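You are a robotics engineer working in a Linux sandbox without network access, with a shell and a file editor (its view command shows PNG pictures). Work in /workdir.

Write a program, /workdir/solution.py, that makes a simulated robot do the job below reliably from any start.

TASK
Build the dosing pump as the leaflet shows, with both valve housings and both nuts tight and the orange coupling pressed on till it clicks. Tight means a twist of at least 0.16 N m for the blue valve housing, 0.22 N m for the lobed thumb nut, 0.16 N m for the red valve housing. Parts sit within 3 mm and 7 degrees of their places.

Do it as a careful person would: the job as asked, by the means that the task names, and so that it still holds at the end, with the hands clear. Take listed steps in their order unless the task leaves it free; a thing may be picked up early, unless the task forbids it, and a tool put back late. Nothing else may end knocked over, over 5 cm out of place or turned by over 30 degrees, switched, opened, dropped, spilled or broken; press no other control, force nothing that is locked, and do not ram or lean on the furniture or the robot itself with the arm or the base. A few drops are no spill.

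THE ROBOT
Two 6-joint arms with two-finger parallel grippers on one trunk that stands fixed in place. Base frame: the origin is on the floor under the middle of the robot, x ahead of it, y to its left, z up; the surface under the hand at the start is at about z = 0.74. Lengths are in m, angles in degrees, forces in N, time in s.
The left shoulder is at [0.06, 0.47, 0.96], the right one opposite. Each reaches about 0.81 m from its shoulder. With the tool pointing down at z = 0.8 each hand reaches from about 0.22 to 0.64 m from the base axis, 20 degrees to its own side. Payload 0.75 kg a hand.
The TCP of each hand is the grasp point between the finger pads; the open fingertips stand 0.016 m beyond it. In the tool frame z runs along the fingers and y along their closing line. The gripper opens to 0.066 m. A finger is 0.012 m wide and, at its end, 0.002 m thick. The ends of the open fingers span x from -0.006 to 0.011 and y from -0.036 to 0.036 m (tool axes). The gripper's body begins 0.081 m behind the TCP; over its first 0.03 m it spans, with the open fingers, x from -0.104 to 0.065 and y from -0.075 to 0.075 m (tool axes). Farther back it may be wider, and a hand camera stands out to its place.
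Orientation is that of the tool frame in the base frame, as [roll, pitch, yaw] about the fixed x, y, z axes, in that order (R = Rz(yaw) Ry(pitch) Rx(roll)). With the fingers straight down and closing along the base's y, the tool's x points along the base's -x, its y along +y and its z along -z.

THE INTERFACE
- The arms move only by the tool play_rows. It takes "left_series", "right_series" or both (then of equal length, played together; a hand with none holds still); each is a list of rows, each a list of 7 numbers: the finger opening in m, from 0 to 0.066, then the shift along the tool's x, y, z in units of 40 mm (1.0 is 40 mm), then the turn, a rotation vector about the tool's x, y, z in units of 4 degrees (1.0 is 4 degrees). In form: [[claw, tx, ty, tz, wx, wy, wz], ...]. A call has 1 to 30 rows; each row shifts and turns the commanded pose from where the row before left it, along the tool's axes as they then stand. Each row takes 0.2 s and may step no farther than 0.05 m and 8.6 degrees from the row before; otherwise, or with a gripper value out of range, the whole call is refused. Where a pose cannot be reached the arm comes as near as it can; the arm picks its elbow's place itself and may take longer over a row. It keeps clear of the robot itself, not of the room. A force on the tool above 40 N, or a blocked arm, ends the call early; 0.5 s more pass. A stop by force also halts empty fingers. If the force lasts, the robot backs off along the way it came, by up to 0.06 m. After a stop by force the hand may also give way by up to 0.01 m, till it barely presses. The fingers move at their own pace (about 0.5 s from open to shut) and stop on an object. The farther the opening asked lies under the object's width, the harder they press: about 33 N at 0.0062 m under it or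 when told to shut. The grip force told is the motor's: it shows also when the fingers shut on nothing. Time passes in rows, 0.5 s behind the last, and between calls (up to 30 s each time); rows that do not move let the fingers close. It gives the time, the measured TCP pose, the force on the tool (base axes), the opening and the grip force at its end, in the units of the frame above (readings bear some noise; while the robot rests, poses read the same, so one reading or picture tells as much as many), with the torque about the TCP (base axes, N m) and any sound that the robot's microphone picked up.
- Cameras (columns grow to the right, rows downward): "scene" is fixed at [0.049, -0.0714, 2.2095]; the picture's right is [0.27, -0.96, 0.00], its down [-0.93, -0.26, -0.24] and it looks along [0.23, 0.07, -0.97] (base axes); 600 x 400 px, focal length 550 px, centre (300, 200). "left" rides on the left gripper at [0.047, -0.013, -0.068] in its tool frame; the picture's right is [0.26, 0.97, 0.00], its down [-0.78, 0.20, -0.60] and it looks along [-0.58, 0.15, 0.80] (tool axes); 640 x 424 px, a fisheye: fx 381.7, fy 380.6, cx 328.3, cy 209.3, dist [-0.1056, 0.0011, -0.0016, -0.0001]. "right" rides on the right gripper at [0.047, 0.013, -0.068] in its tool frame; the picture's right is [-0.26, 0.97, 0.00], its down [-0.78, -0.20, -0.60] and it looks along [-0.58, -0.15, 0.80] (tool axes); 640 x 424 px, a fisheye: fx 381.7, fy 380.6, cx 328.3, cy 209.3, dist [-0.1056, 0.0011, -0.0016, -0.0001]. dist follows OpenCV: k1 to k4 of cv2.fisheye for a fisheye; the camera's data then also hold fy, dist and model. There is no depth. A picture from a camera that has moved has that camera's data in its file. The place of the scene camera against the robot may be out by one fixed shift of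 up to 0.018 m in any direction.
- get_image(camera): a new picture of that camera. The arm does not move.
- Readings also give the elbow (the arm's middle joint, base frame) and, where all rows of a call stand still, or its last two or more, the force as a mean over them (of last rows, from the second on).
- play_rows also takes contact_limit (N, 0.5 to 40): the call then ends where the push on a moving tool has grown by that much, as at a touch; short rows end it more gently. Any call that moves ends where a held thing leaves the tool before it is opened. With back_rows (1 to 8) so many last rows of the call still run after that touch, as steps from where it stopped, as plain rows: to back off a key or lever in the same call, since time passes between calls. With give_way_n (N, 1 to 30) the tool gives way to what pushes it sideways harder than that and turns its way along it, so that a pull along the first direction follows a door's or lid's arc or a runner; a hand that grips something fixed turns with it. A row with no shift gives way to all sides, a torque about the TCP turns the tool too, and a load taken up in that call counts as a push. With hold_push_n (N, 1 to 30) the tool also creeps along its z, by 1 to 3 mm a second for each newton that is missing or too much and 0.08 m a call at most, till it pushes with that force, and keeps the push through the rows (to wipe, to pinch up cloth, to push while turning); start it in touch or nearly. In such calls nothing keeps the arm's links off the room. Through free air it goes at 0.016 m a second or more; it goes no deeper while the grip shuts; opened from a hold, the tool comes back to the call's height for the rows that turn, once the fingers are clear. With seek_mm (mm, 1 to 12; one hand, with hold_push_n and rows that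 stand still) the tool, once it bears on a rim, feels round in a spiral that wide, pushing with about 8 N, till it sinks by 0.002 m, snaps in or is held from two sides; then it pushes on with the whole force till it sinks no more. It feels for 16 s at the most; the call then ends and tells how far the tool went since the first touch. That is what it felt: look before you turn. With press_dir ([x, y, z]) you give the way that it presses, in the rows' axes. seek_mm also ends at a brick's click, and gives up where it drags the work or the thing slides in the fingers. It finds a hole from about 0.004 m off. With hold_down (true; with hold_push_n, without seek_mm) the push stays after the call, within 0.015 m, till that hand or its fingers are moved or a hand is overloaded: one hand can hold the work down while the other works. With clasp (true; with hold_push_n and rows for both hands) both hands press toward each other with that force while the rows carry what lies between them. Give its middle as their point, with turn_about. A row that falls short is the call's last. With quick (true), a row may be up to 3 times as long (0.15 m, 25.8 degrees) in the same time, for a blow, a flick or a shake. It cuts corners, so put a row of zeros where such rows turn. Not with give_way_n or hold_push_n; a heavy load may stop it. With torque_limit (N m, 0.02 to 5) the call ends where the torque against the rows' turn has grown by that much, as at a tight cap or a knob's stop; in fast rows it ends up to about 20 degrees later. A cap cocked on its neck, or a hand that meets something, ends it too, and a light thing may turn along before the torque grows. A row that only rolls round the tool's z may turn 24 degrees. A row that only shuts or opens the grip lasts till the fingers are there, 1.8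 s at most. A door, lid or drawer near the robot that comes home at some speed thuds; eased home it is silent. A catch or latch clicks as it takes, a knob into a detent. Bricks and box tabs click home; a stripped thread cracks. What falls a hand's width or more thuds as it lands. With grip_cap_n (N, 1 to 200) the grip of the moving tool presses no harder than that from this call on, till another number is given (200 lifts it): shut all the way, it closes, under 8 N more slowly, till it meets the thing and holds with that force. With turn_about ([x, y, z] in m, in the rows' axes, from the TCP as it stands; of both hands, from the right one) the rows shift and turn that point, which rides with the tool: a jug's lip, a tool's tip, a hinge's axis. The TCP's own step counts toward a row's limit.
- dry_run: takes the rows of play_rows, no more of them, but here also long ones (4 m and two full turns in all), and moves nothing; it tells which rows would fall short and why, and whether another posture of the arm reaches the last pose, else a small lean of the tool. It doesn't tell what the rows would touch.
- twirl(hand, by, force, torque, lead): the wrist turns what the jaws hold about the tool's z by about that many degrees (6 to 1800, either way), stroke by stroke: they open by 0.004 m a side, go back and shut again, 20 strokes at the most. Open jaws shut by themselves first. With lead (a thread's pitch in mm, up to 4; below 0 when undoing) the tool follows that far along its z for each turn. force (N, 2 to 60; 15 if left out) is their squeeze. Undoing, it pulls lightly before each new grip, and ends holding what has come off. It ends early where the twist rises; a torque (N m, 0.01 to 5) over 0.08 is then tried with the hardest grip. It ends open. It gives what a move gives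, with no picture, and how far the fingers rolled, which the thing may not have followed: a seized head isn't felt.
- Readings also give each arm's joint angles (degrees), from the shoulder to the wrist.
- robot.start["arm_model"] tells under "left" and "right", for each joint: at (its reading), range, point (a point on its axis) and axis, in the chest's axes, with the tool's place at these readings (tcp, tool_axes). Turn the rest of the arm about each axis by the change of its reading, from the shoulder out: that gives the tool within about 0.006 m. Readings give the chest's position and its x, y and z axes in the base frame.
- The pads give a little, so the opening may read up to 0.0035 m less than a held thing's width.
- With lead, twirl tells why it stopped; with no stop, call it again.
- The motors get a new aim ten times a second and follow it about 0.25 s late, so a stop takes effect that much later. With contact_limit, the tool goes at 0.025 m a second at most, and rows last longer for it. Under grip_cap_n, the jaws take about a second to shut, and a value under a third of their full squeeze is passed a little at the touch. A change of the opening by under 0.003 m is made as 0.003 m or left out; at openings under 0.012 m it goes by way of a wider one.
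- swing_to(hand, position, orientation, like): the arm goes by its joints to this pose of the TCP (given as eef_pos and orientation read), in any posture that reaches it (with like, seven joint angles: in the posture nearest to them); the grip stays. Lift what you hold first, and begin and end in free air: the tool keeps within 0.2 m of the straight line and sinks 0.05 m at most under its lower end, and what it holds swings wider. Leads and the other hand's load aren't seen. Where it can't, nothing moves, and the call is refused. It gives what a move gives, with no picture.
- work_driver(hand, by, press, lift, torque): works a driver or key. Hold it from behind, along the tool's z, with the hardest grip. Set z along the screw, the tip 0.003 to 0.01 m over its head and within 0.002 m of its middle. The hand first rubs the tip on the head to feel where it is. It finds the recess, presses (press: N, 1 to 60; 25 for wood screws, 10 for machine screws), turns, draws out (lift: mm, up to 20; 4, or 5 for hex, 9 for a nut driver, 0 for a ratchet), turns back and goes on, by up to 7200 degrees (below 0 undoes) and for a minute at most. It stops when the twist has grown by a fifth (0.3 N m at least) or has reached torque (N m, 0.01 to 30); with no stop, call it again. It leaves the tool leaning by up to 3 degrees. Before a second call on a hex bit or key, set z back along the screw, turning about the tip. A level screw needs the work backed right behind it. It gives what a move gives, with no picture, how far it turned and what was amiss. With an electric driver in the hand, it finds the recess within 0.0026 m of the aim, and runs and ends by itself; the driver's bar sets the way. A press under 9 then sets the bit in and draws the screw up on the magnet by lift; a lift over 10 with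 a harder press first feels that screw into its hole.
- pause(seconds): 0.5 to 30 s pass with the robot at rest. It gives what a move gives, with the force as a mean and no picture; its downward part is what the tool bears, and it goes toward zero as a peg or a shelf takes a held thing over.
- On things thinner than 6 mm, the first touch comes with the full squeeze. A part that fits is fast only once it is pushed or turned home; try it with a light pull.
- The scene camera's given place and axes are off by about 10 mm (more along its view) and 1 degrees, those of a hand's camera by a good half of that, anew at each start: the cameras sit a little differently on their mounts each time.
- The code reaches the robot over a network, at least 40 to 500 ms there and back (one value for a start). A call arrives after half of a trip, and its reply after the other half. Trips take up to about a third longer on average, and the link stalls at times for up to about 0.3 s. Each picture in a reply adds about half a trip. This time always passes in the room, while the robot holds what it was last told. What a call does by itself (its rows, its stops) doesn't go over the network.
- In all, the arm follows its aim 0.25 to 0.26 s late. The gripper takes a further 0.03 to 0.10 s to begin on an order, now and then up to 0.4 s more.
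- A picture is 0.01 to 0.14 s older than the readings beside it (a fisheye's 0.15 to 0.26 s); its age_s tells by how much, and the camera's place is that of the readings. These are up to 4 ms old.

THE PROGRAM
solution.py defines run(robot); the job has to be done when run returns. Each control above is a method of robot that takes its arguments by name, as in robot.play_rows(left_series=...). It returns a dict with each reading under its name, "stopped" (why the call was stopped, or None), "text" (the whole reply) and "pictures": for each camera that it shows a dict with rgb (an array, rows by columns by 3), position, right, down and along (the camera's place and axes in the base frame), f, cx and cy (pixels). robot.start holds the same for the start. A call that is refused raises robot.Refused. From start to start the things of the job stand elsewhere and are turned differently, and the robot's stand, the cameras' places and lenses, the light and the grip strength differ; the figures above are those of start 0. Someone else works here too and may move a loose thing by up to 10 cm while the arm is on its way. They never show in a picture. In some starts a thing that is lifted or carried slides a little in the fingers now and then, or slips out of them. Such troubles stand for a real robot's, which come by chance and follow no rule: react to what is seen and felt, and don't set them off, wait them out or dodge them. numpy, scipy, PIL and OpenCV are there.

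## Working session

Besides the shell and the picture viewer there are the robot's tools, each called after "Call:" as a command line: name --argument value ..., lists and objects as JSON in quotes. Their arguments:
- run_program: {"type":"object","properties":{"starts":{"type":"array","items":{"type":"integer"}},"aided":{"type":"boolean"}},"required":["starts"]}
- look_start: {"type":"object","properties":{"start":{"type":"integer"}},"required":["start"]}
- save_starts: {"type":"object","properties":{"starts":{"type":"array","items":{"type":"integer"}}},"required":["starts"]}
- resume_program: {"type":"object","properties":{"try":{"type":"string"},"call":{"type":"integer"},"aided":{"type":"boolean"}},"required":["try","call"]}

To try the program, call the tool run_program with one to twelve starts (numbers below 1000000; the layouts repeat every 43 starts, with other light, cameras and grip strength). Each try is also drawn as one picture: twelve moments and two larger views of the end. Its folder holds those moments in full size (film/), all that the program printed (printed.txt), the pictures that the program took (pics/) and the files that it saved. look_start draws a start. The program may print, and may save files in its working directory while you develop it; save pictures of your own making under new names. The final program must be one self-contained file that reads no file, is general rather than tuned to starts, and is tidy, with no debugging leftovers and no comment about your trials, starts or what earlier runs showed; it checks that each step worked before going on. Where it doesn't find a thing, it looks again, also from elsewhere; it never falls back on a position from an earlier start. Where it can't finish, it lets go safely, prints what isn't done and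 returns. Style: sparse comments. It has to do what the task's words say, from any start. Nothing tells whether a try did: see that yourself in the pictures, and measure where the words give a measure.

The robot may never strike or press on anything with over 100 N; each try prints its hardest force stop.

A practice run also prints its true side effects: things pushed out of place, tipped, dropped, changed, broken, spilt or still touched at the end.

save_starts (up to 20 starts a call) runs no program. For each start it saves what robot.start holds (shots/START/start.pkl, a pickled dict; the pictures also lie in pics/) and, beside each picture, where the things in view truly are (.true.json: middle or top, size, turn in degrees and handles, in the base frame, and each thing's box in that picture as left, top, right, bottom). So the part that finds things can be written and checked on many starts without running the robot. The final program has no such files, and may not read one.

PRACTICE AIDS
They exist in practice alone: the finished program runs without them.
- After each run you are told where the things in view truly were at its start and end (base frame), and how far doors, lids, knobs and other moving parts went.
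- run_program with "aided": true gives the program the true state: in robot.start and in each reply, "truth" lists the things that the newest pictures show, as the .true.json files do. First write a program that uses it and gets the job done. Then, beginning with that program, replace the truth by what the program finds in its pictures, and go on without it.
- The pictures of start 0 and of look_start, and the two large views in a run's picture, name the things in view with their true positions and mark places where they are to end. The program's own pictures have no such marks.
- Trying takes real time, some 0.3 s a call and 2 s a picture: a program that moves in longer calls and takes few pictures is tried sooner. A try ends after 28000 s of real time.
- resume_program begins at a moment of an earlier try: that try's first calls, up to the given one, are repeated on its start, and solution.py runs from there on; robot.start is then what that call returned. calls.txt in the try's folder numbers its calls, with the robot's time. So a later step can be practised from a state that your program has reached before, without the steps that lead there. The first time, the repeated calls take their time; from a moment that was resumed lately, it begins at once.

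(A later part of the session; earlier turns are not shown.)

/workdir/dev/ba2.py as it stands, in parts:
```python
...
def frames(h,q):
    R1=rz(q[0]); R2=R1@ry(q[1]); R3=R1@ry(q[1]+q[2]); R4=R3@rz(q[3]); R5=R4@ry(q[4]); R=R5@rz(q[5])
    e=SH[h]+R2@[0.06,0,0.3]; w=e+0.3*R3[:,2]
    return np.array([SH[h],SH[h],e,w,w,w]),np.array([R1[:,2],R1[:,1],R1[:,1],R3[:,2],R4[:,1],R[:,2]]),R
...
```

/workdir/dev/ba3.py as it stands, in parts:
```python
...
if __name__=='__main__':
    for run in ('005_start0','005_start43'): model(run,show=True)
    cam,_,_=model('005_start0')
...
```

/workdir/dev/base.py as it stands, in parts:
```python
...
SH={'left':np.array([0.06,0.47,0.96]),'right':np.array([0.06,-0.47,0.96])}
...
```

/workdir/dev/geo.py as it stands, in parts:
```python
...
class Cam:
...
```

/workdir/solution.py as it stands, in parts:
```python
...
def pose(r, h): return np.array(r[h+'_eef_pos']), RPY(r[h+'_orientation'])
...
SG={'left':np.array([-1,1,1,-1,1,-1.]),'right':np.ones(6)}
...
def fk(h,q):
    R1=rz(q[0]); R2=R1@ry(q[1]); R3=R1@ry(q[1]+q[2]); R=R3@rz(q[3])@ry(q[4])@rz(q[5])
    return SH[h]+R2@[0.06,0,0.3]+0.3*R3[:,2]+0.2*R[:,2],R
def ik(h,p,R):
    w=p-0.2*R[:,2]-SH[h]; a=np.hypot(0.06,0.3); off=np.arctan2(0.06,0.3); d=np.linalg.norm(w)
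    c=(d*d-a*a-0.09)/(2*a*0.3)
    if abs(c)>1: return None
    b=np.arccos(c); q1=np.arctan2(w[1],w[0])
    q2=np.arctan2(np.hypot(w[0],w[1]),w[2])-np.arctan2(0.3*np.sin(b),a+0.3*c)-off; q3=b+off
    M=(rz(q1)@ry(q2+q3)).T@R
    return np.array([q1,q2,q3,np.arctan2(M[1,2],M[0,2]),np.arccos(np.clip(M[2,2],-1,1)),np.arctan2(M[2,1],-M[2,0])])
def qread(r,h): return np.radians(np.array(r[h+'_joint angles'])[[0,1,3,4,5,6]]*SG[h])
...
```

View /tmp/a.png

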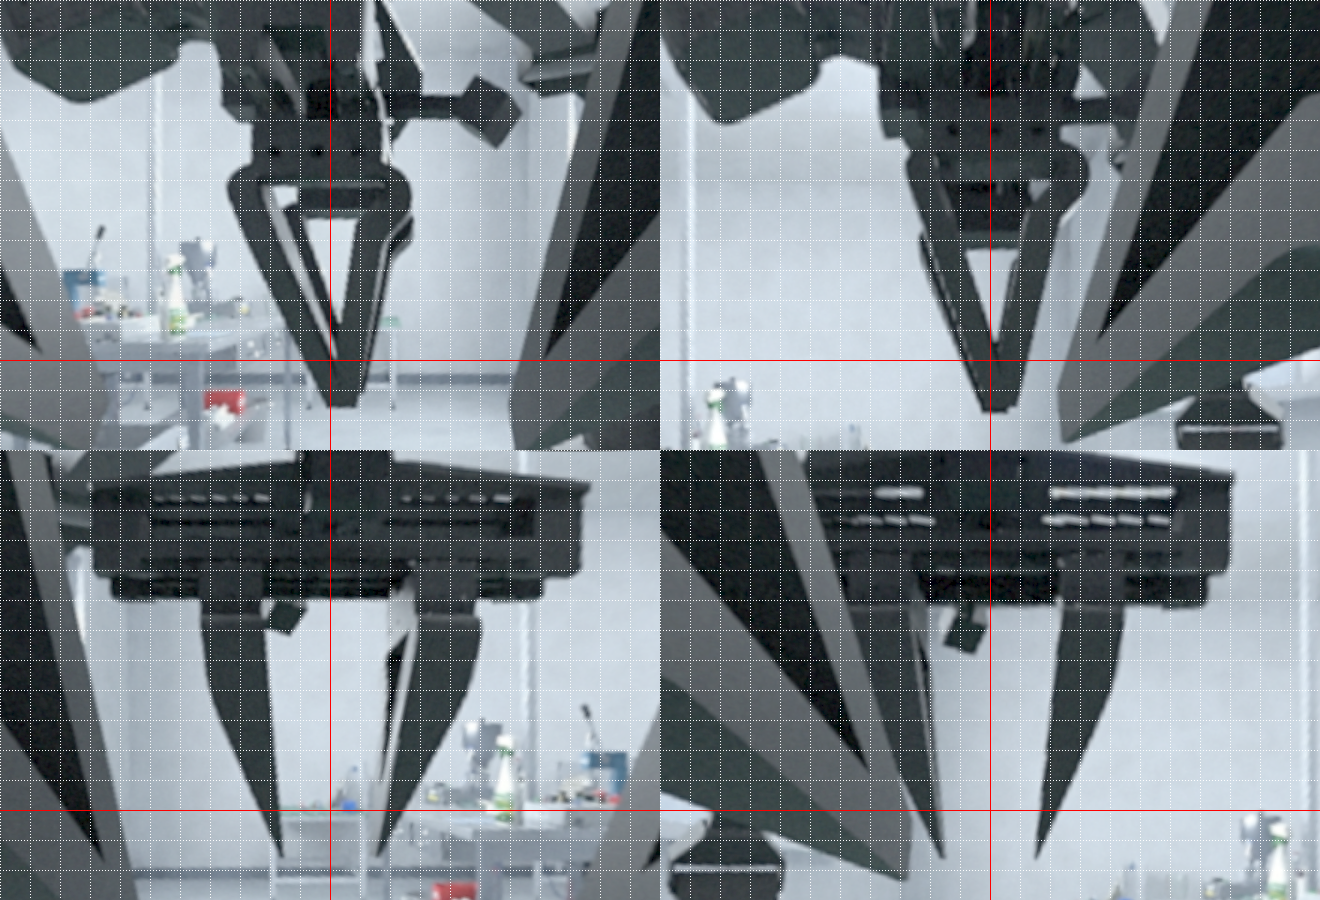

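```bash
cd /workdir
mkdir -p src; cat > src/a_geometry.py <<'EOF'
"""Builds the dosing pump. Lengths are in mm and angles in radians, except in the robot's calls."""
import cv2
import numpy as np
from scipy import ndimage
from scipy.spatial.transform import Rotation

TABLE = 740.0
DEG = np.pi / 180
UP = np.array([0.0, 0.0, 1.0])


class Trouble(Exception):
    """A step that did not work out."""


# ---------------------------------------------------------------- geometry

def frame(p=(0, 0, 0), R=np.eye(3)):
    T = np.eye(4)
    T[:3, :3], T[:3, 3] = R, p
    return T


def inv(T):
    return frame(-T[:3, :3].T @ T[:3, 3], T[:3, :3].T)


def apply(T, P):
    return np.asarray(P) @ T[:3, :3].T + T[:3, 3]


def rot_z(a):
    c, s = np.cos(a), np.sin(a)
    return np.array([[c, -s, 0], [s, c, 0], [0, 0, 1]])


def rot_y(a):
    c, s = np.cos(a), np.sin(a)
    return np.array([[c, 0, s], [0, 1, 0], [-s, 0, c]])


def rot(v):
    return cv2.Rodrigues(np.array(v, float))[0]


def rotvec(R):
    return Rotation.from_matrix(R).as_rotvec()


def nudged(T, x):
    """T shifted by x[:3] and turned by x[3:] about its own origin, both in the outer axes."""
    return frame(T[:3, 3] + x[:3], rot(x[3:]) @ T[:3, :3])


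def shifted(T, d):
    return frame(T[:3, 3] + d, T[:3, :3])


def gap(A, B):
    """The nudge that takes A to B."""
    return np.r_[B[:3, 3] - A[:3, 3], rotvec(B[:3, :3] @ A[:3, :3].T)]


def length(v):
    return np.linalg.norm(v, axis=-1)


def unit(v):
    return v / (length(v)[..., None] + 1e-12)


def cross(a, b):
    return a[..., [1, 2, 0]] * b[..., [2, 0, 1]] - a[..., [2, 0, 1]] * b[..., [1, 2, 0]]


def wrap(a):
    return (a + np.pi) % (2 * np.pi) - np.pi


def lean(T):
    return np.arccos(np.clip(T[2, 2], -1, 1))


def heading(v):
    return np.arctan2(v[1], v[0])


def pointing(azimuth, tilt):
    """Tool axes: fingers down, tilted toward the azimuth, closing level, the camera behind."""
    return rot_z(azimuth) @ rot_y(np.pi - tilt)


def spread(shift, turn):
    return np.r_[np.ones(3) * shift, np.ones(3) * turn * DEG]


EOF
cat > src/b_shapes.py <<'EOF'
# ---------------------------------------------------------------- shapes

def ring(r, y=0.0, lobes=0.0, n=40):
    a = np.arange(n) * 2 * np.pi / n
    r = r + lobes * np.cos(5 * a)
    return np.c_[r * np.cos(a), y + r * np.sin(a)]


def oblong(x, y):
    return np.array([[x, y], [-x, y], [-x, -y], [x, -y]], float)


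def at_height(poly, z):
    return np.c_[poly, np.full(len(poly), float(z))]


class Prism:
    def __init__(self, poly, z0, z1, bevel=0.3):
        self.poly, self.z0, self.z1, self.bevel = poly, z0, z1, bevel
        along = unit(np.roll(poly, -1, 0) - poly)
        self.normal = np.c_[along[:, 1], -along[:, 0]]
        self.offset = (self.normal * poly).sum(1)
        self.rim = poly - bevel * unit(self.normal + np.roll(self.normal, 1, 0))
        self.corners = np.vstack([at_height(poly, z0), at_height(poly, z1)])

    def edges(self, eye):
        front = self.normal @ eye[:2] > self.offset
        out = []
        for z, whole in ((self.z0 + self.bevel, eye[2] < self.z0), (self.z1 - self.bevel, eye[2] > self.z1)):
            p = at_height(self.rim, z)
            out.append(np.stack([p, np.roll(p, -1, 0)], 1)[front | whole])
        limb = self.poly[front != np.roll(front, 1)]
        return out + [np.stack([at_height(limb, self.z0 + 1), at_height(limb, self.z1 - 1)], 1)]

    def hides(self, eye, P, margin):
        normal = np.vstack([at_height(self.normal, 0), UP, -UP])
        room = np.r_[self.offset, self.z1, -self.z0] + margin - P @ normal.T
        rate = (eye - P) @ normal.T
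        t = room / np.where(abs(rate) < 1e-9, 1e-9, rate)
        return np.where(rate < 0, t, 0).max(1).clip(0) < np.where(rate >= 0, t, 1).min(1).clip(None, 1)


class Shape:
    """Upright prisms, with the rims of holes and other marks as closed lines."""

    def __init__(self, prisms, marks=(), ball=0.0):
        self.prisms, self.marks, self.ball = prisms, list(marks), ball
        self.corners = np.vstack([p.corners for p in prisms])
        self.height = self.corners[:, 2].max()
        self.radius = length(self.corners[:, :2]).max()

    def edges(self, eye):
        if self.ball:
            d = eye - self.ball * UP
            rim = at_height(ring(self.ball), 0) @ (rot_z(heading(d)) @ rot_y(np.arccos(unit(d)[2]))).T
            rim += self.ball * UP
            return np.stack([rim, np.roll(rim, -1, 0)], 1)
        out = [e for p in self.prisms for e in p.edges(eye)]
        return np.vstack(out + [np.stack([m, np.roll(m, -1, 0)], 1) for m in self.marks])

    def hides(self, eye, P, margin):
        return np.any([p.hides(eye, P, margin) for p in self.prisms], 0)

    def outline(self, eye, step):
        """Points and directions along the edges that show from the eye."""
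        P, along = sample(self.edges(eye), step)
        if self.ball:
            return P, along
        seen = ~self.hides(eye, P + 1.5 * unit(eye - P), -0.3)
        return P[seen], along[seen]


def sample(edges, step):
    d = edges[:, 1] - edges[:, 0]
    size = length(d)
    end = np.cumsum(size)
    s = np.arange(step / 2, end[-1], step)
    i = np.searchsorted(end, s)
    return edges[i, 1] - d[i] * ((end[i] - s) / size[i])[:, None], unit(d[i])


def turned(*steps, bore=0.0):
    """A round shape from its steps (radius, bottom, top, bevel)."""
    prisms = [Prism(ring(r), *rest) for r, *rest in steps]
    return Shape(prisms, [at_height(ring(bore), prisms[-1].z1)] if bore else [])


def label(y, half):
    return np.array([[-30.1, y + s * half, z] for s, z in ((1, 6.5), (1, 22.5), (-1, 22.5), (-1, 6.5))])


PORT_Y, ROD_Y, DECK, PORT_TOP, BOSS_TOP, ROD_TOP = 105.0, 49.0, 26.0, 38.0, 40.0, 145.0

SHAPES = {
    'base': Shape([Prism(oblong(30, 129), 3, DECK), Prism(ring(17), DECK, BOSS_TOP)]
                  + [Prism(ring(16, s * PORT_Y), DECK, PORT_TOP) for s in (1, -1)]
                  + [Prism(ring(4, s * ROD_Y, n=16), DECK, ROD_TOP) for s in (1, -1)],
                  [at_height(ring(6), BOSS_TOP), label(PORT_Y, 18), label(-PORT_Y, 18)]),
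    'seat': turned((12, 0, 16), (9.3, 16, 20)),
    'ball': Shape([Prism(ring(5), 0, 16), Prism(ring(7.7), 4, 12)], ball=7.7),
    'cage': turned((12, 0, 23), bore=5),
    'blue': turned((21, 0, 50)),
    'red': turned((21, 0, 50), (4.5, 50, 68)),
    'seal': turned((22.5, 0, 8), bore=17.5),
    'barrel': turned((21.5, 0, 74), bore=17.5),
    'piston': turned((16.5, 0, 18), (5, 18, 119), (4, 119, 131)),
    'gland': turned((16.5, 0, 7), (21.5, 7, 13), (11, 13, 34), bore=6),
    'yoke': Shape([Prism(oblong(21, 64), 0, 10)],
                  [at_height(ring(r, y), 10) for r, y in ((12, 0), (4.8, ROD_Y), (4.8, -ROD_Y))]),
    'spacer': turned((10, 0, 11), bore=5),
    'nut': Shape([Prism(ring(8), 0, 10), Prism(ring(15.5, lobes=1.5), 10, 24)]),
    'sleeve': turned((11, 0, 22), bore=6.5),
    'coupling': turned((11, 0, 14), (8, 14, 20), (11, 20, 30)),
}

# A finger in tool axes, with y counted outward from its tip: two convex pieces, and its sharp edges.
FINGER = [np.array([[x, y, z] for z, xs, ys in piece for x in xs for y in ys], float) for piece in (
    ((16, (-1, 10), (0, 1.5)), (-42, (-26, 21), (3, 21))),
    ((-42, (-26, 21), (3, 21)), (-50, (-31, 27), (3.5, 23)), (-62, (-33, 27), (4, 25)), (-80, (-26, 20), (5, 25))))]
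FINGER_EDGES = np.array([[[-1, 0, 16], [-17, 2.2, -20]], [[10, 1.5, 16], [17, 14, -20]], [[-1, 0, 16], [10, 0, 16]]], float)


def on_finger(P, side, opening):
    return (P + [0, opening / 2, 0]) * [1, side, 1]


class Body:
    def __init__(self, kind, pose):
        self.kind, self.pose, self.shape = kind, pose, SHAPES[kind]

    @property
    def middle(self):
        return apply(self.pose, self.shape.height / 2 * UP)


EOF
cat > src/c_vision.py <<'EOF'
# ---------------------------------------------------------------- pictures

def against_mat(rgb):
    """Log redness, blueness and brightness, each relative to the green mat near by."""
    log = np.log(cv2.GaussianBlur(rgb.astype(np.float32), (0, 0), 0.8) + 8)
    full = np.dstack([log[..., 0] - log[..., 1], log[..., 2] - log[..., 1], log[..., 1]])
    small = full[::4, ::4]
    u, v, w = small.transpose(2, 0, 1)
    green = (u < -0.1) & (u > -0.6) & (v < 0.12) & (v > -0.4) & (w > 3.9) & (u + v < -0.2)
    if green.sum() < 50:
        return full - np.float32([-0.3, -0.07, 5.1])
    usual = np.median(small[green], 0)
    mat = cv2.erode(np.float32(green & (length(small[..., :2] - usual[:2]) < 0.07)), np.ones((3, 3)))[..., None]
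    both = np.dstack([small * mat, mat])
    near, far = cv2.GaussianBlur(both, (0, 0), 5), cv2.GaussianBlur(both, (0, 0), 18)
    wide = (far[..., :3] + 1e-3 * usual) / (far[..., 3:] + 1e-3)
    local = (near[..., :3] + 0.02 * wide) / (near[..., 3:] + 0.02)
    return full - cv2.resize(np.float32(local), rgb.shape[1::-1])


def colours(rgb):
    u, v, w = against_mat(rgb).transpose(2, 0, 1)
    warm, dark = (u > 0.15) & (v < -0.2), (w < -0.85) & (abs(u - 0.2) < 0.3) & (abs(v - 0.15) < 0.3)
    return {'mat': (np.hypot(u, v) < 0.075) & (w > -0.85),
            'red': (u > 0.7) & (v > -0.3),
            'orange': warm & (u > 0.65) & (v < -0.3),
            'yellow': warm & (u <= 0.65),
            'blue': (v > 0.36) & (u < 0.08),
            'teal': (u < -0.2) & (abs(v) < 0.2),
            'dark': dark,
            'pale': (u > 0.065) & (u < 0.5) & (v > -0.15) & (v < 0.33) & ~dark}


class View:
    """A hand camera's picture with the readings that go with it."""

    def __init__(self, arm, picture):
        self.arm, self.joints, self.opening = arm, arm.joints, arm.opening
        self.read = camera_frame(picture) @ inv(arm.mount)
        self.f = np.array([picture['f'], picture['fy']])
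        self.centre = np.array([picture['cx'], picture['cy']])
        self.dist = np.r_[np.asarray(picture['dist'])[::-1], 1]
        self.rgb = picture['rgb']
        self.size = np.array(self.rgb.shape[1::-1])
        soft = cv2.GaussianBlur(self.rgb.astype(np.float32), (0, 0), 0.6)
        self.image = soft @ np.float32([[1 / 3, 1.8, 0], [1 / 3, -1.8, -1.8], [1 / 3, 0, 1.8]])
        self.colour = colours(self.rgb)
        self.settle()

    def settle(self):
        """Take over the arm's present calibration."""
        self.tool = self.arm.true_pose(self.read, self.joints)
        self.pose = self.tool @ self.arm.camera()
        self.eye = self.pose[:3, 3]
        hidden = np.zeros(self.rgb.shape[:2], np.uint8)
        for side in (1, -1):
            for piece in FINGER:
                self.paint(hidden, apply(self.tool, on_finger(piece, side, self.opening)), bent=True)
        grow = 7 if self.arm.calibrated else 41
        self.hidden = cv2.dilate(hidden, np.ones((grow, grow), np.uint8)) > 0

    def project(self, P):
        Q = (P - self.eye) @ self.pose[:3, :3]
        r = length(Q[..., :2]) + 1e-9
        angle = np.minimum(np.arctan2(r, Q[..., 2]), 1.45)
        return Q[..., :2] * (angle * np.polyval(self.dist, angle ** 2) / r)[..., None] * self.f + self.centre

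    def ground(self, uv, z):
        m = (np.asarray(uv, float) - self.centre) / self.f
        angle = bent = length(m) + 1e-9
        for _ in range(8):
            angle = bent / np.polyval(self.dist, angle ** 2)
        ray = np.concatenate([m * (np.sin(angle) / bent)[..., None], np.cos(angle)[..., None]], -1)
        ray = ray @ self.pose[:3, :3].T
        return self.eye + ray * ((z - self.eye[2]) / np.minimum(ray[..., 2], -0.05))[..., None]

    def paint(self, mask, P, origin=(0, 0), bent=False):
        if bent:
            P = (P[:, None, None] + (P[:, None] - P[:, None, None]) * np.linspace(0, 0.5, 3)[:, None]).reshape(-1, 3)
        cv2.fillConvexPoly(mask, cv2.convexHull(np.int32((self.project(P) - origin) * 8)), 1, shift=3)

    def pick(self, mask, uv):
        i = np.clip(np.round(uv).astype(int), 0, self.size - 1)
        return mask[i[..., 1], i[..., 0]]

    def within(self, uv, border=5):
        return ((uv > border) & (uv < self.size - border)).all(-1) & (length((uv - self.centre) / self.f) < 0.88)

    def scale(self, p):
        """Millimetres per pixel at a point."""
        return length(p - self.eye) / self.f[0]

    def shows(self, P, others=()):
        uv = self.project(P)
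        seen = self.within(uv) & ~self.pick(self.hidden, uv)
        for body in others:
            to = body.middle - self.eye
            near = length(cross(unit(P - self.eye), to)) < np.hypot(body.shape.radius, body.shape.height / 2) + 2
            near &= seen
            if near.any():
                back = inv(body.pose)
                eye, Q = apply(back, self.eye), apply(back, P[near])
                seen[near] = ~body.shape.hides(eye, Q + 2.5 * unit(eye - Q), 0.7)
        return seen

    def seek_edges(self, P, along, reach):
        """For each point, the normal of its line in the picture, the nearest edge on it and its strength."""
        uv = self.project(P)
        tangent = unit(self.project(P + 0.1 * along) - uv)
        normal = tangent[:, ::-1] * [1, -1]
        t = np.arange(-reach - 1.5, reach + 1.51, 0.5)
        profile = 0
        for aside in (-0.8, 0, 0.8):
            p = np.float32((uv + aside * tangent)[:, None] + t[:, None] * normal[:, None])
            profile = profile + cv2.remap(self.image, p[..., 0], p[..., 1], cv2.INTER_LINEAR) / 3
        slope, t = length(profile[:, 4:] - profile[:, :-4]), t[3:-3]
        peak = (slope[:, 1:-1] >= slope[:, :-2]) & (slope[:, 1:-1] > slope[:, 2:])
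        worth = np.sqrt(slope[:, 1:-1]) * peak * np.exp(-0.7 * (t / reach) ** 2)
        i, j = np.arange(len(P)), worth.argmax(1)
        a, b, c = slope[i, j], slope[i, j + 1], slope[i, j + 2]
        off = t[j] + np.clip(0.25 * (a - c) / np.minimum(a - 2 * b + c, -1e-6), -0.5, 0.5)
        return normal, uv + off[:, None] * normal, b * peak[i, j]


def camera_frame(picture):
    u, _, v = np.linalg.svd(np.array([picture['right'], picture['down'], picture['along']]).T)
    return frame(np.array(picture['position']) * 1000, u @ v)


class Sight:
    """The edges of one thing as found in one picture."""

    def __init__(self, view, pose, P, along, reach):
        self.view, self.expected = view, len(P)
        self.P, self.normal, self.found = P, P[:, :2], P[:, :2]
        if len(P):
            normal, found, strength = view.seek_edges(apply(pose, P), along @ pose[:3, :3].T, reach)
            good = strength > 7
            self.P, self.normal, self.found = P[good], normal[good], found[good]
        self.weight = np.ones(len(self.P))

    @classmethod
    def of(cls, view, body, reach, others=()):
        P, along = body.shape.outline(apply(inv(body.pose), view.eye), 3 * view.scale(body.middle))
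        seen = view.shows(apply(body.pose, P), [b for b in others if b is not body])
        sight = cls(view, body.pose, P[seen], along[seen], reach)
        sight.share = seen.mean() if len(P) else 0.0
        return sight

    def miss(self, pose):
        return ((self.view.project(apply(pose, self.P)) - self.found) * self.normal).sum(1)

    def reweigh(self, pose, width):
        self.weight = 1 / (1 + (self.miss(pose) / width) ** 2) ** 2

    def support(self, pose):
        return (abs(self.miss(pose)) < 1.0).sum() / max(self.expected, 1)

    def equations(self, pose):
        """Normal equations for a nudge of the thing."""
        P = apply(pose, self.P)
        uv = self.view.project(P + 0.05 * np.vstack([np.zeros(3), np.eye(3)])[:, None])
        slope = ((uv[1:] - uv[0]) * self.normal).sum(-1).T / 0.05
        J = np.hstack([slope, cross(P - pose[:3, 3], slope)])
        weighted = J.T * self.weight
        return weighted @ J, -weighted @ ((uv[0] - self.found) * self.normal).sum(1)


def fit(views, body, doubt, others=(), reaches=(6, 3, 2), axes=np.eye(3)):
    """Moves the body onto its edges; doubt says how far it may be off along and about the axes."""
    start, turn = body.pose, np.kron(np.eye(2), axes)
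    prior = turn @ np.diag(1 / doubt ** 2) @ turn.T
    for reach in reaches:
        sights = [Sight.of(view, body, reach, others) for view in views]
        for width in (reach, reach / 2, reach / 2.5):
            H, b = prior.copy(), prior @ gap(body.pose, start)
            for sight in sights:
                sight.reweigh(body.pose, width)
                dH, db = sight.equations(body.pose)
                H, b = H + dH, b + db
            body.pose = nudged(body.pose, np.linalg.solve(H, b))
    return sights


EOF
cat > dev/build.sh <<'EOF'
#!/bin/bash
# usage: build.sh [extra files...]
cd /workdir; cat src/*.py "$@" > /tmp/built.py && python3 -m py_compile /tmp/built.py && cp /tmp/built.py solution.py && cp /tmp/built.py dev/sol.py
EOF
chmod +x dev/build.sh
cat > /tmp/t.py <<'EOF'
import sys; sys.path.insert(0,'dev')
from geo import *
L=pickle.load(open('runs/005_start0/log.pkl','rb'))
for h in ('right','left'):
    D=[];F=[]
    for e in L:
        if e['h']!=h: continue
        p,R=pose(e['r'],h); q=ik(h,p,R); D.append(np.degrees(q-qread(e['r'],h)))
    print(np.mean(D,0),np.std(D,0))
for s in range(4):
    d=pickle.load(open(f'shots/{s}/start.pkl','rb'))
    for h in ('left','right'):
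        m=d['arm_model'][h]; c=Cam(d['pictures'][h]); R=np.array(m['tool_axes']); p=np.array(m['tcp'])+d['chest position']
        q=np.radians(np.array(m['at'])[[0,1,3,4,5,6]]*SG[h]); pf,Rf=fk(h,q)
        print(h,(pf-p)*1e3,abs(Rf-R).max().round(4),abs(Rf-R.T).max().round(4),Rf.T@(c.p-pf)*1e3,np.degrees(Rot.from_matrix(Rf.T@c.R).as_rotvec()))
EOF
python3 /tmp/t.py
```

```text
[ 0.0017 -0.1128  0.0814 -0.0061 -0.0063  0.0583] [0.0375 0.0449 0.0596 0.0427 0.0576 0.0493]
[-0.002  -0.1214  0.0876  0.0009 -0.0139 -0.0352] [0.0445 0.048  0.083  0.0595 0.0665 0.0596]
left [ 0.0622 -0.3971 -0.3611] 0.0122 0.0008 [ 47.8984 -12.38   -68.4921] [-31.108  -23.9167  72.3228]
right [ 0.1208  0.378  -0.3828] 0.0149 0.0009 [ 48.5406  12.344  -68.5236] [-25.6018 -33.357  100.7623]
left [ 0.335  -0.1316 -0.3229] 0.0139 0.0009 [ 48.1056 -12.0894 -68.8458] [-31.2115 -24.0683  72.3546]
right [ 0.2128  0.4136 -0.4954] 0.0127 0.0007 [ 47.3453  13.3346 -68.8086] [-25.7498 -33.487  100.8057]
left [ 0.0373 -0.2629 -0.4905] 0.0185 0.0008 [ 48.0644 -12.4494 -68.6453] [-31.2412 -23.9677  72.4071]
right [-0.0644  0.3654 -0.566 ] 0.0131 0.0009 [ 48.6932  12.1238 -68.7542] [-25.7545 -33.3614 100.8659]
left [ 0.1917 -0.3632 -0.2139] 0.0154 0.0008 [ 48.0376 -12.4503 -68.543 ] [-31.1752 -23.9604  72.3808]
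right [ 0.0719  0.3882 -0.2571] 0.0116 0.0009 [ 48.4726  12.702  -68.6104] [-25.684  -33.3844 100.8473]
```

```bash
cd /workdir; cat > /tmp/t.py <<'EOF'
import sys,re; sys.path.insert(0,'dev')
from ba2 import *
for run in ('005_start0','005_start43'):
  for h in ('right','left'):
    rows=[];prev=None
    for l in open(f'runs/{run}/printed.txt'):
        if not l.startswith('go '+h): continue
        a=[np.array(x.replace(',',' ').split(),float) for x in re.findall(r'\[([^\]]*)\]',l)]
        q=np.radians(a[3][[0,1,3,4,5,6]]*SG[h]); O,A,R=frames(h,q); p,_=fk(h,q)
        J=np.array([np.r_[np.cross(ax,p-o),ax] for o,ax in zip(O,A)]).T
        lag=-np.degrees(np.linalg.solve(J,np.r_[a[1]*1e-3,np.radians(a[2])]))
        if prev is not None: rows.append((lag,np.degrees(q-prev),np.hypot(*(p-SH[h])[:2]),q,J[:3].T@a[4]))
        prev=q
    print(run,h)
    for j in range(6):
        s=''
        for sg in (1,-1):
            v=np.array([(r[0][j],r[2]) for r in rows if r[1][j]*sg>2.5]); 
            k=np.polyfit(v[:,1]-0.45,v[:,0],1)
            s+=f' dir{sg:+d} n={len(v)} lag {np.median(v[:,0]):.2f} sd {v[:,0].std():.2f} slope/100mm {k[0]/10:.2f} |'
        print('  J',j+1,s)
EOF
python3 /tmp/t.py
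```

```text
005_start0 right
  J 1  dir+1 n=28 lag 0.19 sd 0.19 slope/100mm -0.01 | dir-1 n=29 lag -0.16 sd 0.23 slope/100mm 0.12 |
  J 2  dir+1 n=19 lag 0.78 sd 0.21 slope/100mm -0.12 | dir-1 n=16 lag -1.16 sd 0.49 slope/100mm -0.54 |
  J 3  dir+1 n=18 lag 0.53 sd 0.42 slope/100mm -0.22 | dir-1 n=26 lag -0.50 sd 0.37 slope/100mm 0.06 |
  J 4  dir+1 n=31 lag 0.06 sd 0.41 slope/100mm 0.10 | dir-1 n=28 lag -0.19 sd 0.33 slope/100mm 0.03 |
  J 5  dir+1 n=30 lag 0.10 sd 0.27 slope/100mm -0.06 | dir-1 n=27 lag -0.46 sd 0.29 slope/100mm -0.11 |
  J 6  dir+1 n=29 lag 0.20 sd 0.29 slope/100mm -0.12 | dir-1 n=29 lag -0.43 sd 0.28 slope/100mm 0.01 |
005_start0 left
  J 1  dir+1 n=29 lag 0.00 sd 0.19 slope/100mm 0.10 | dir-1 n=30 lag -0.30 sd 0.18 slope/100mm 0.11 |
  J 2  dir+1 n=19 lag 0.78 sd 0.39 slope/100mm -0.09 | dir-1 n=26 lag -1.04 sd 0.53 slope/100mm -0.32 |
  J 3  dir+1 n=20 lag 0.22 sd 0.46 slope/100mm 0.07 | dir-1 n=15 lag -0.87 sd 0.80 slope/100mm 0.39 |
  J 4  dir+1 n=29 lag 0.56 sd 0.36 slope/100mm -0.09 | dir-1 n=25 lag -0.04 sd 0.39 slope/100mm -0.16 |
  J 5  dir+1 n=27 lag 0.47 sd 0.39 slope/100mm -0.00 | dir-1 n=30 lag -0.25 sd 0.31 slope/100mm -0.03 |
  J 6  dir+1 n=30 lag -0.10 sd 0.36 slope/100mm 0.27 | dir-1 n=32 lag -0.46 sd 0.33 slope/100mm 0.10 |
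005_start43 right
  J 1  dir+1 n=28 lag 0.22 sd 0.27 slope/100mm -0.04 | dir-1 n=29 lag -0.04 sd 0.37 slope/100mm -0.06 |
  J 2  dir+1 n=21 lag 0.62 sd 0.37 slope/100mm -0.22 | dir-1 n=16 lag -1.26 sd 0.52 slope/100mm -0.58 |
  J 3  dir+1 n=18 lag 0.46 sd 0.62 slope/100mm 0.06 | dir-1 n=23 lag -0.60 sd 0.46 slope/100mm 0.20 |
  J 4  dir+1 n=31 lag -0.03 sd 0.38 slope/100mm 0.15 | dir-1 n=28 lag -0.33 sd 0.29 slope/100mm 0.01 |
  J 5  dir+1 n=30 lag 0.21 sd 0.37 slope/100mm -0.20 | dir-1 n=27 lag -0.43 sd 0.47 slope/100mm -0.26 |
  J 6  dir+1 n=29 lag 0.21 sd 0.34 slope/100mm -0.06 | dir-1 n=29 lag -0.34 sd 0.46 slope/100mm -0.10 |
005_start43 left
  J 1  dir+1 n=29 lag 0.03 sd 0.27 slope/100mm 0.04 | dir-1 n=30 lag -0.37 sd 0.25 slope/100mm 0.10 |
  J 2  dir+1 n=15 lag 0.75 sd 0.50 slope/100mm -0.45 | dir-1 n=25 lag -1.22 sd 0.52 slope/100mm -0.32 |
  J 3  dir+1 n=21 lag 0.28 sd 0.55 slope/100mm 0.09 | dir-1 n=17 lag -0.68 sd 0.83 slope/100mm 0.32 |
  J 4  dir+1 n=29 lag 0.51 sd 0.35 slope/100mm -0.14 | dir-1 n=25 lag 0.01 sd 0.38 slope/100mm -0.11 |
  J 5  dir+1 n=27 lag 0.39 sd 0.44 slope/100mm -0.13 | dir-1 n=30 lag -0.29 sd 0.32 slope/100mm 0.06 |
  J 6  dir+1 n=30 lag -0.07 sd 0.39 slope/100mm 0.20 | dir-1 n=32 lag -0.59 sd 0.43 slope/100mm 0.04 |
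```

```bash
cd /workdir; cat > src/d_arm.py <<'EOF'
# ---------------------------------------------------------------- arms

UPPER_ARM, FOREARM, HAND = np.array([59.55, 0, 300.0]), 300.0, 200.0
JOINT_LOW = np.array([-170, -95, 20, -150, 12, -168]) * DEG
JOINT_HIGH = np.array([170, 67.5, 165, 150, 122, 168]) * DEG
FRICTION = np.array([0.17, 1.0, 0.5, 0.2, 0.28, 0.25]) * DEG
# How far the camera's mount, the joints' zeros and the arm's foot may be off.
ARM_DOUBT = np.r_[spread(7, 0.5), np.array([0.6, 0.6, 0.6, 1.5, 1.5, 3]) * DEG, spread(5, 0.5)]
OPEN = 66.0


class Arm:
    def __init__(self, robot, name):
        self.robot, self.name = robot, name
        self.side = 1 if name == 'left' else -1
        start = robot.start
        self.shoulder = (np.array(start['arm_model'][name]['point'][1]) + start['chest position']) * 1000
        self.error, self.calibrated, self.mount = np.zeros(18), False, None
        self.lag, self.friction = np.zeros(6), FRICTION.copy()
        self.asked, self.held, self.grasp = OPEN, None, None
        self.note(start)

    def note(self, reply):
        self.reply = reply
        axes = Rotation.from_euler('xyz', reply[self.name + '_orientation'], degrees=True).as_matrix()
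        self.read = frame(np.array(reply[self.name + '_eef_pos']) * 1000, axes)
        signs = np.array([-self.side, 1, 1, -self.side, 1, -self.side])
        self.joints = np.array(reply[self.name + '_joint angles'])[[0, 1, 3, 4, 5, 6]] * signs * DEG
        fine = self.motor_joints(self.read)
        if fine is not None and abs(fine - self.joints).max() < 0.3 * DEG:
            self.joints = fine
        self.opening = reply[self.name + '_grip_width'] * 1000
        self.force = np.array(reply[self.name + '_wrist_force'])
        return reply

    @property
    def pose(self):
        return self.true_pose(self.read, self.joints)

    # Kinematics: motor_ is what the readings say, true_ has the calibration applied.

    def chain(self, q):
        turret = rot_z(q[0])
        forearm = turret @ rot_y(q[1] + q[2])
        rolled = forearm @ rot_z(q[3])
        tool = rolled @ rot_y(q[4]) @ rot_z(q[5])
        elbow = self.shoulder + turret @ rot_y(q[1]) @ UPPER_ARM
        wrist = elbow + FOREARM * forearm[:, 2]
        points = np.array([self.shoulder, self.shoulder, elbow, wrist, wrist, wrist])
        axes = np.array([UP, turret[:, 1], turret[:, 1], forearm[:, 2], rolled[:, 1], tool[:, 2]])
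        return frame(wrist + HAND * tool[:, 2], tool), points, axes

    def motor_pose(self, q):
        return self.chain(q)[0]

    def motor_joints(self, T):
        w = T[:3, 3] - HAND * T[:3, 2] - self.shoulder
        upper, kink = length(UPPER_ARM), np.arctan2(UPPER_ARM[0], UPPER_ARM[2])
        c = (w @ w - upper ** 2 - FOREARM ** 2) / (2 * upper * FOREARM)
        if abs(c) > 1:
            return None
        bend = np.arccos(c)
        lift = np.arctan2(length(w[:2]), w[2]) - np.arctan2(FOREARM * np.sin(bend), upper + FOREARM * c)
        M = (rot_z(heading(w)) @ rot_y(lift + bend)).T @ T[:3, :3]
        return np.array([heading(w), lift - kink, bend + kink, heading(M[:, 2]), lean(M), np.arctan2(M[2, 1], -M[2, 0])])

    def jacobian(self, q, point):
        _, points, axes = self.chain(q)
        return np.hstack([cross(axes, point - points), axes]).T

    def foot(self):
        return nudged(frame(self.shoulder), self.error[12:]) @ frame(-self.shoulder)

    def camera(self):
        return nudged(self.mount, self.error[:6])

    def true_at(self, q):
        return self.foot() @ self.motor_pose(q + self.error[6:12])

    def true_pose(self, read, q):
        return self.true_at(q) @ inv(self.motor_pose(q)) @ read

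    def solve(self, T):
        """The joint readings at which the tool truly is at T, or None."""
        q = self.motor_joints(inv(self.foot()) @ T)
        if q is None:
            return None
        q = q - self.error[6:12]
        return q if (q > JOINT_LOW).all() and (q < JOINT_HIGH).all() else None

    # Motion. A joint moves only once its command leads it by its friction; lag is that lead.

    def play(self, poses, **options):
        """Takes the command through these motor poses, the first being where it stands."""
        rows = []
        for A, B in zip(poses, poses[1:]):
            step = inv(A) @ B
            rows.append([self.asked / 1000, *(step[:3, 3] / 40).tolist(), *(rotvec(step[:3, :3]) / DEG / 4).tolist()])
        for i in range(0, len(rows), 30):
            self.note(self.robot.play_rows(**{self.name + '_series': rows[i:i + 30]}, **options))
            if self.reply['stopped']:
                self.lag = np.zeros(6)
                return False
        return True

    def drive(self, path, speed=40.0, rest=0, **options):
        """Runs through these joint readings, speed mm a row at the most."""
        start, command, poses = self.joints, self.joints + self.lag, []
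        poses.append(self.motor_pose(command))
        lag, last = self.lag, start
        for q in path:
            move = q - last
            lag = np.where(abs(move) > 0.012 * DEG, np.sign(move) * self.band(q), lag)
            travel = length(np.diff([self.motor_pose(last + move * s)[:3, 3] for s in np.linspace(0, 1, 5)], axis=0))
            rows = int(max(4 * travel.max() / speed, 0)) + 1
            while True:
                part = [self.motor_pose(command + (q + lag - command) * (i + 1) / rows) for i in range(rows)]
                steps = np.array([gap(A, B) for A, B in zip(poses[-1:] + part, part)])
                excess = max(length(steps[:, :3]).max() / 49, length(steps[:, 3:]).max() / (8.4 * DEG))
                if excess <= 1:
                    break
                rows = int(rows * excess) + 1
            poses += part
            command, last = q + lag, q
        if not self.play(poses + poses[-1:] * rest, **options):
            return False
        self.lag = lag
        return True

    def band(self, q):
        reach = length((self.motor_pose(q)[:3, 3] - self.shoulder)[:2])
        return self.friction * np.r_[1, np.clip(0.25 + reach / 620, 0.6, 1.25), 1, 1, 1, 1]

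    def correct(self, miss, point):
        """One small move by miss, a nudge of the point that rides with the tool."""
        J = self.jacobian(self.joints, point)
        care = np.r_[1, 1, 0.6, np.ones(3) * 0.5 / DEG]
        effort = np.full(6, 0.1 / DEG)
        for _ in range(2):
            A = J * care[:, None]
            move = np.linalg.solve(A.T @ A + np.diag(effort ** 2), A.T @ (miss * care))
            effort = np.where(move * self.lag < 0, 5 * self.friction / DEG, 0.1) / DEG
        move[abs(move) * length(A.T) < 0.12] = 0
        before, turning = self.joints, move * self.lag < 0
        self.drive([before + move], rest=1)
        short = (move - (self.joints - before)) * np.sign(move)
        stuck = turning & (abs(self.joints - before) < 0.3 * abs(move))
        self.friction = np.clip(self.friction + turning * 0.3 * np.clip(short, -0.3 * FRICTION, 0.3 * FRICTION)
                                + stuck * 0.05 * FRICTION, 0.5 * FRICTION, 1.6 * FRICTION)

    def settle(self, goal, tolerance=0.4, point=(0, 0, 0), tries=6):
        """Works the tool onto the goal, minding most the point given in its axes."""
        for attempt in range(tries + 1):
            here = self.pose
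            miss = np.r_[apply(goal, point) - apply(here, point), gap(here, goal)[3:]]
            if length(miss[:2]) < tolerance and abs(miss[2]) < 2 * tolerance and length(miss[3:]) < 1.2 * DEG:
                return True
            if attempt < tries:
                self.correct(miss, apply(here, point))
        return False

    def grip(self, opening, rows=1, **options):
        self.asked = float(np.clip(opening, 0, OPEN))
        self.play([np.eye(4)] * (rows + 1), **options)

    def look(self):
        picture = self.robot.get_image(camera=self.name)['pictures'][self.name]
        if self.mount is None:
            self.mount = inv(self.read) @ camera_frame(picture)
        return View(self, picture)

    def home(self):
        return np.array([self.side * 15, -18, 112, 0, 86, 0]) * DEG

    def survey_poses(self):
        """Views over this arm's half of the bench, with the wrist turned many ways."""
        for x, y, z, azimuth, tilt, roll in (
                (250, 520, 975, 20, -12, 0), (430, 520, 975, -35, 0, 15), (500, 330, 975, 10, 12, -15),
                (450, 170, 975, -25, 15, 12), (390, 60, 965, -60, 5, -10), (270, 90, 975, 5, -12, 0),
                (300, 190, 975, -100, -5, 15), (330, 330, 975, -70, -15, -15), (400, 230, 965, 55, -5, 10)):
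            axes = pointing(self.side * azimuth * DEG, tilt * DEG) @ rot([self.side * roll * DEG, 0, 0])
            yield frame((x, self.side * y, z), axes)


EOF
cat > dev/exp1.py <<'EOF'
import pickle,time
def run(robot):
    arms=[Arm(robot,n) for n in ('left','right')]
    for a in arms: a.drive([a.home()])
    rec=[]; f=open('log.txt','w')
    for a in arms:
        for k,T in enumerate(a.survey_poses()):
            a.drive([a.solve(T)],rest=2)
            if k==0: a.note(robot.pause(seconds=1))
            im=robot.get_image(camera=a.name)
            rec.append((a.name,{k:v for k,v in a.reply.items() if k!='pictures'},im['pictures'][a.name],im.get('truth')))
        rng=np.random.default_rng(0)
        T=frame((420,a.side*40,930),pointing(-a.side*0.8,0.3)); a.drive([a.solve(shifted(T,[0,0,30])),a.solve(T)])
        for k in range(6):
            G=shifted(T,rng.normal(size=3)*2); out=[]
            for i in range(8):
                out.append(gap(a.pose,G)[:3].round(1))
                if a.settle(G,tries=0): break
                a.settle(G,tries=1)
            print(a.name,len(out)-1,*out,(gap(a.pose,G)[3:]/DEG).round(1),(a.friction/DEG).round(2),file=f)
        a.drive([a.home()])
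    pickle.dump((robot.start,rec),open('survey.pkl','wb'))
EOF
dev/build.sh dev/exp1.py; cat > dev/fake.py <<'EOF'
import sys,pickle; sys.path.insert(0,'/workdir/dev')
from sol import *
np.set_printoptions(precision=2,suppress=True,linewidth=200)
class Fake:
    def __init__(s,start): s.start=start
EOF
python3 - <<'EOF'
import sys; sys.path.insert(0,'dev')
from fake import *
r=Fake(pickle.load(open('shots/0/start.pkl','rb')))
for n in ('left','right'):
    a=Arm(r,n); print(a.motor_pose(a.home())[:3,3], a.joints/DEG)
    for T in a.survey_poses():
        q=a.solve(T); print(None if q is None else q/DEG, a.motor_joints(T) is None)
EOF
```

```text
[ 314.33  538.12 1042.79] [-59.72   9.76  73.54   0.04  97.37 -59.72]
[ 15.67 -20.24 127.99  -0.9   84.22  -4.15] False
[13.02 11.72 92.45 -9.98 87.14 49.51] False
[-25.81  20.33  80.55  19.48  79.07 -41.11] False
[-33.67  16.45  86.44 -11.03  60.97  -3.09] False
[-54.78  31.11  63.65   9.67  79.5    3.5 ] False
[-56.27  19.68  80.27 -10.53  85.96 -59.98] False
[-46.7   13.56  89.98  -5.    91.45  53.17] False
[-40.65  -5.17 115.16  20.98  76.51  25.22] False
[-32.67   6.93 100.41  -5.98  62.96 -85.84] False
[ 314.33 -538.12 1042.79] [51.89 16.53 76.46  0.01 87.65 51.89]
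[-15.67 -20.24 127.99   0.9   84.22   4.15] False
[-13.02  11.72  92.45   9.98  87.14 -49.51] False
[ 25.81  20.33  80.55 -19.48  79.07  41.11] False
[33.67 16.45 86.44 11.03 60.97  3.09] False
[54.78 31.11 63.65 -9.67 79.5  -3.5 ] False
[56.27 19.68 80.27 10.53 85.96 59.98] False
[ 46.7   13.56  89.98   5.    91.45 -53.17] False
[ 40.65  -5.17 115.16 -20.98  76.51 -25.22] False
[ 32.67   6.93 100.41   5.98  62.96  85.84] False
```

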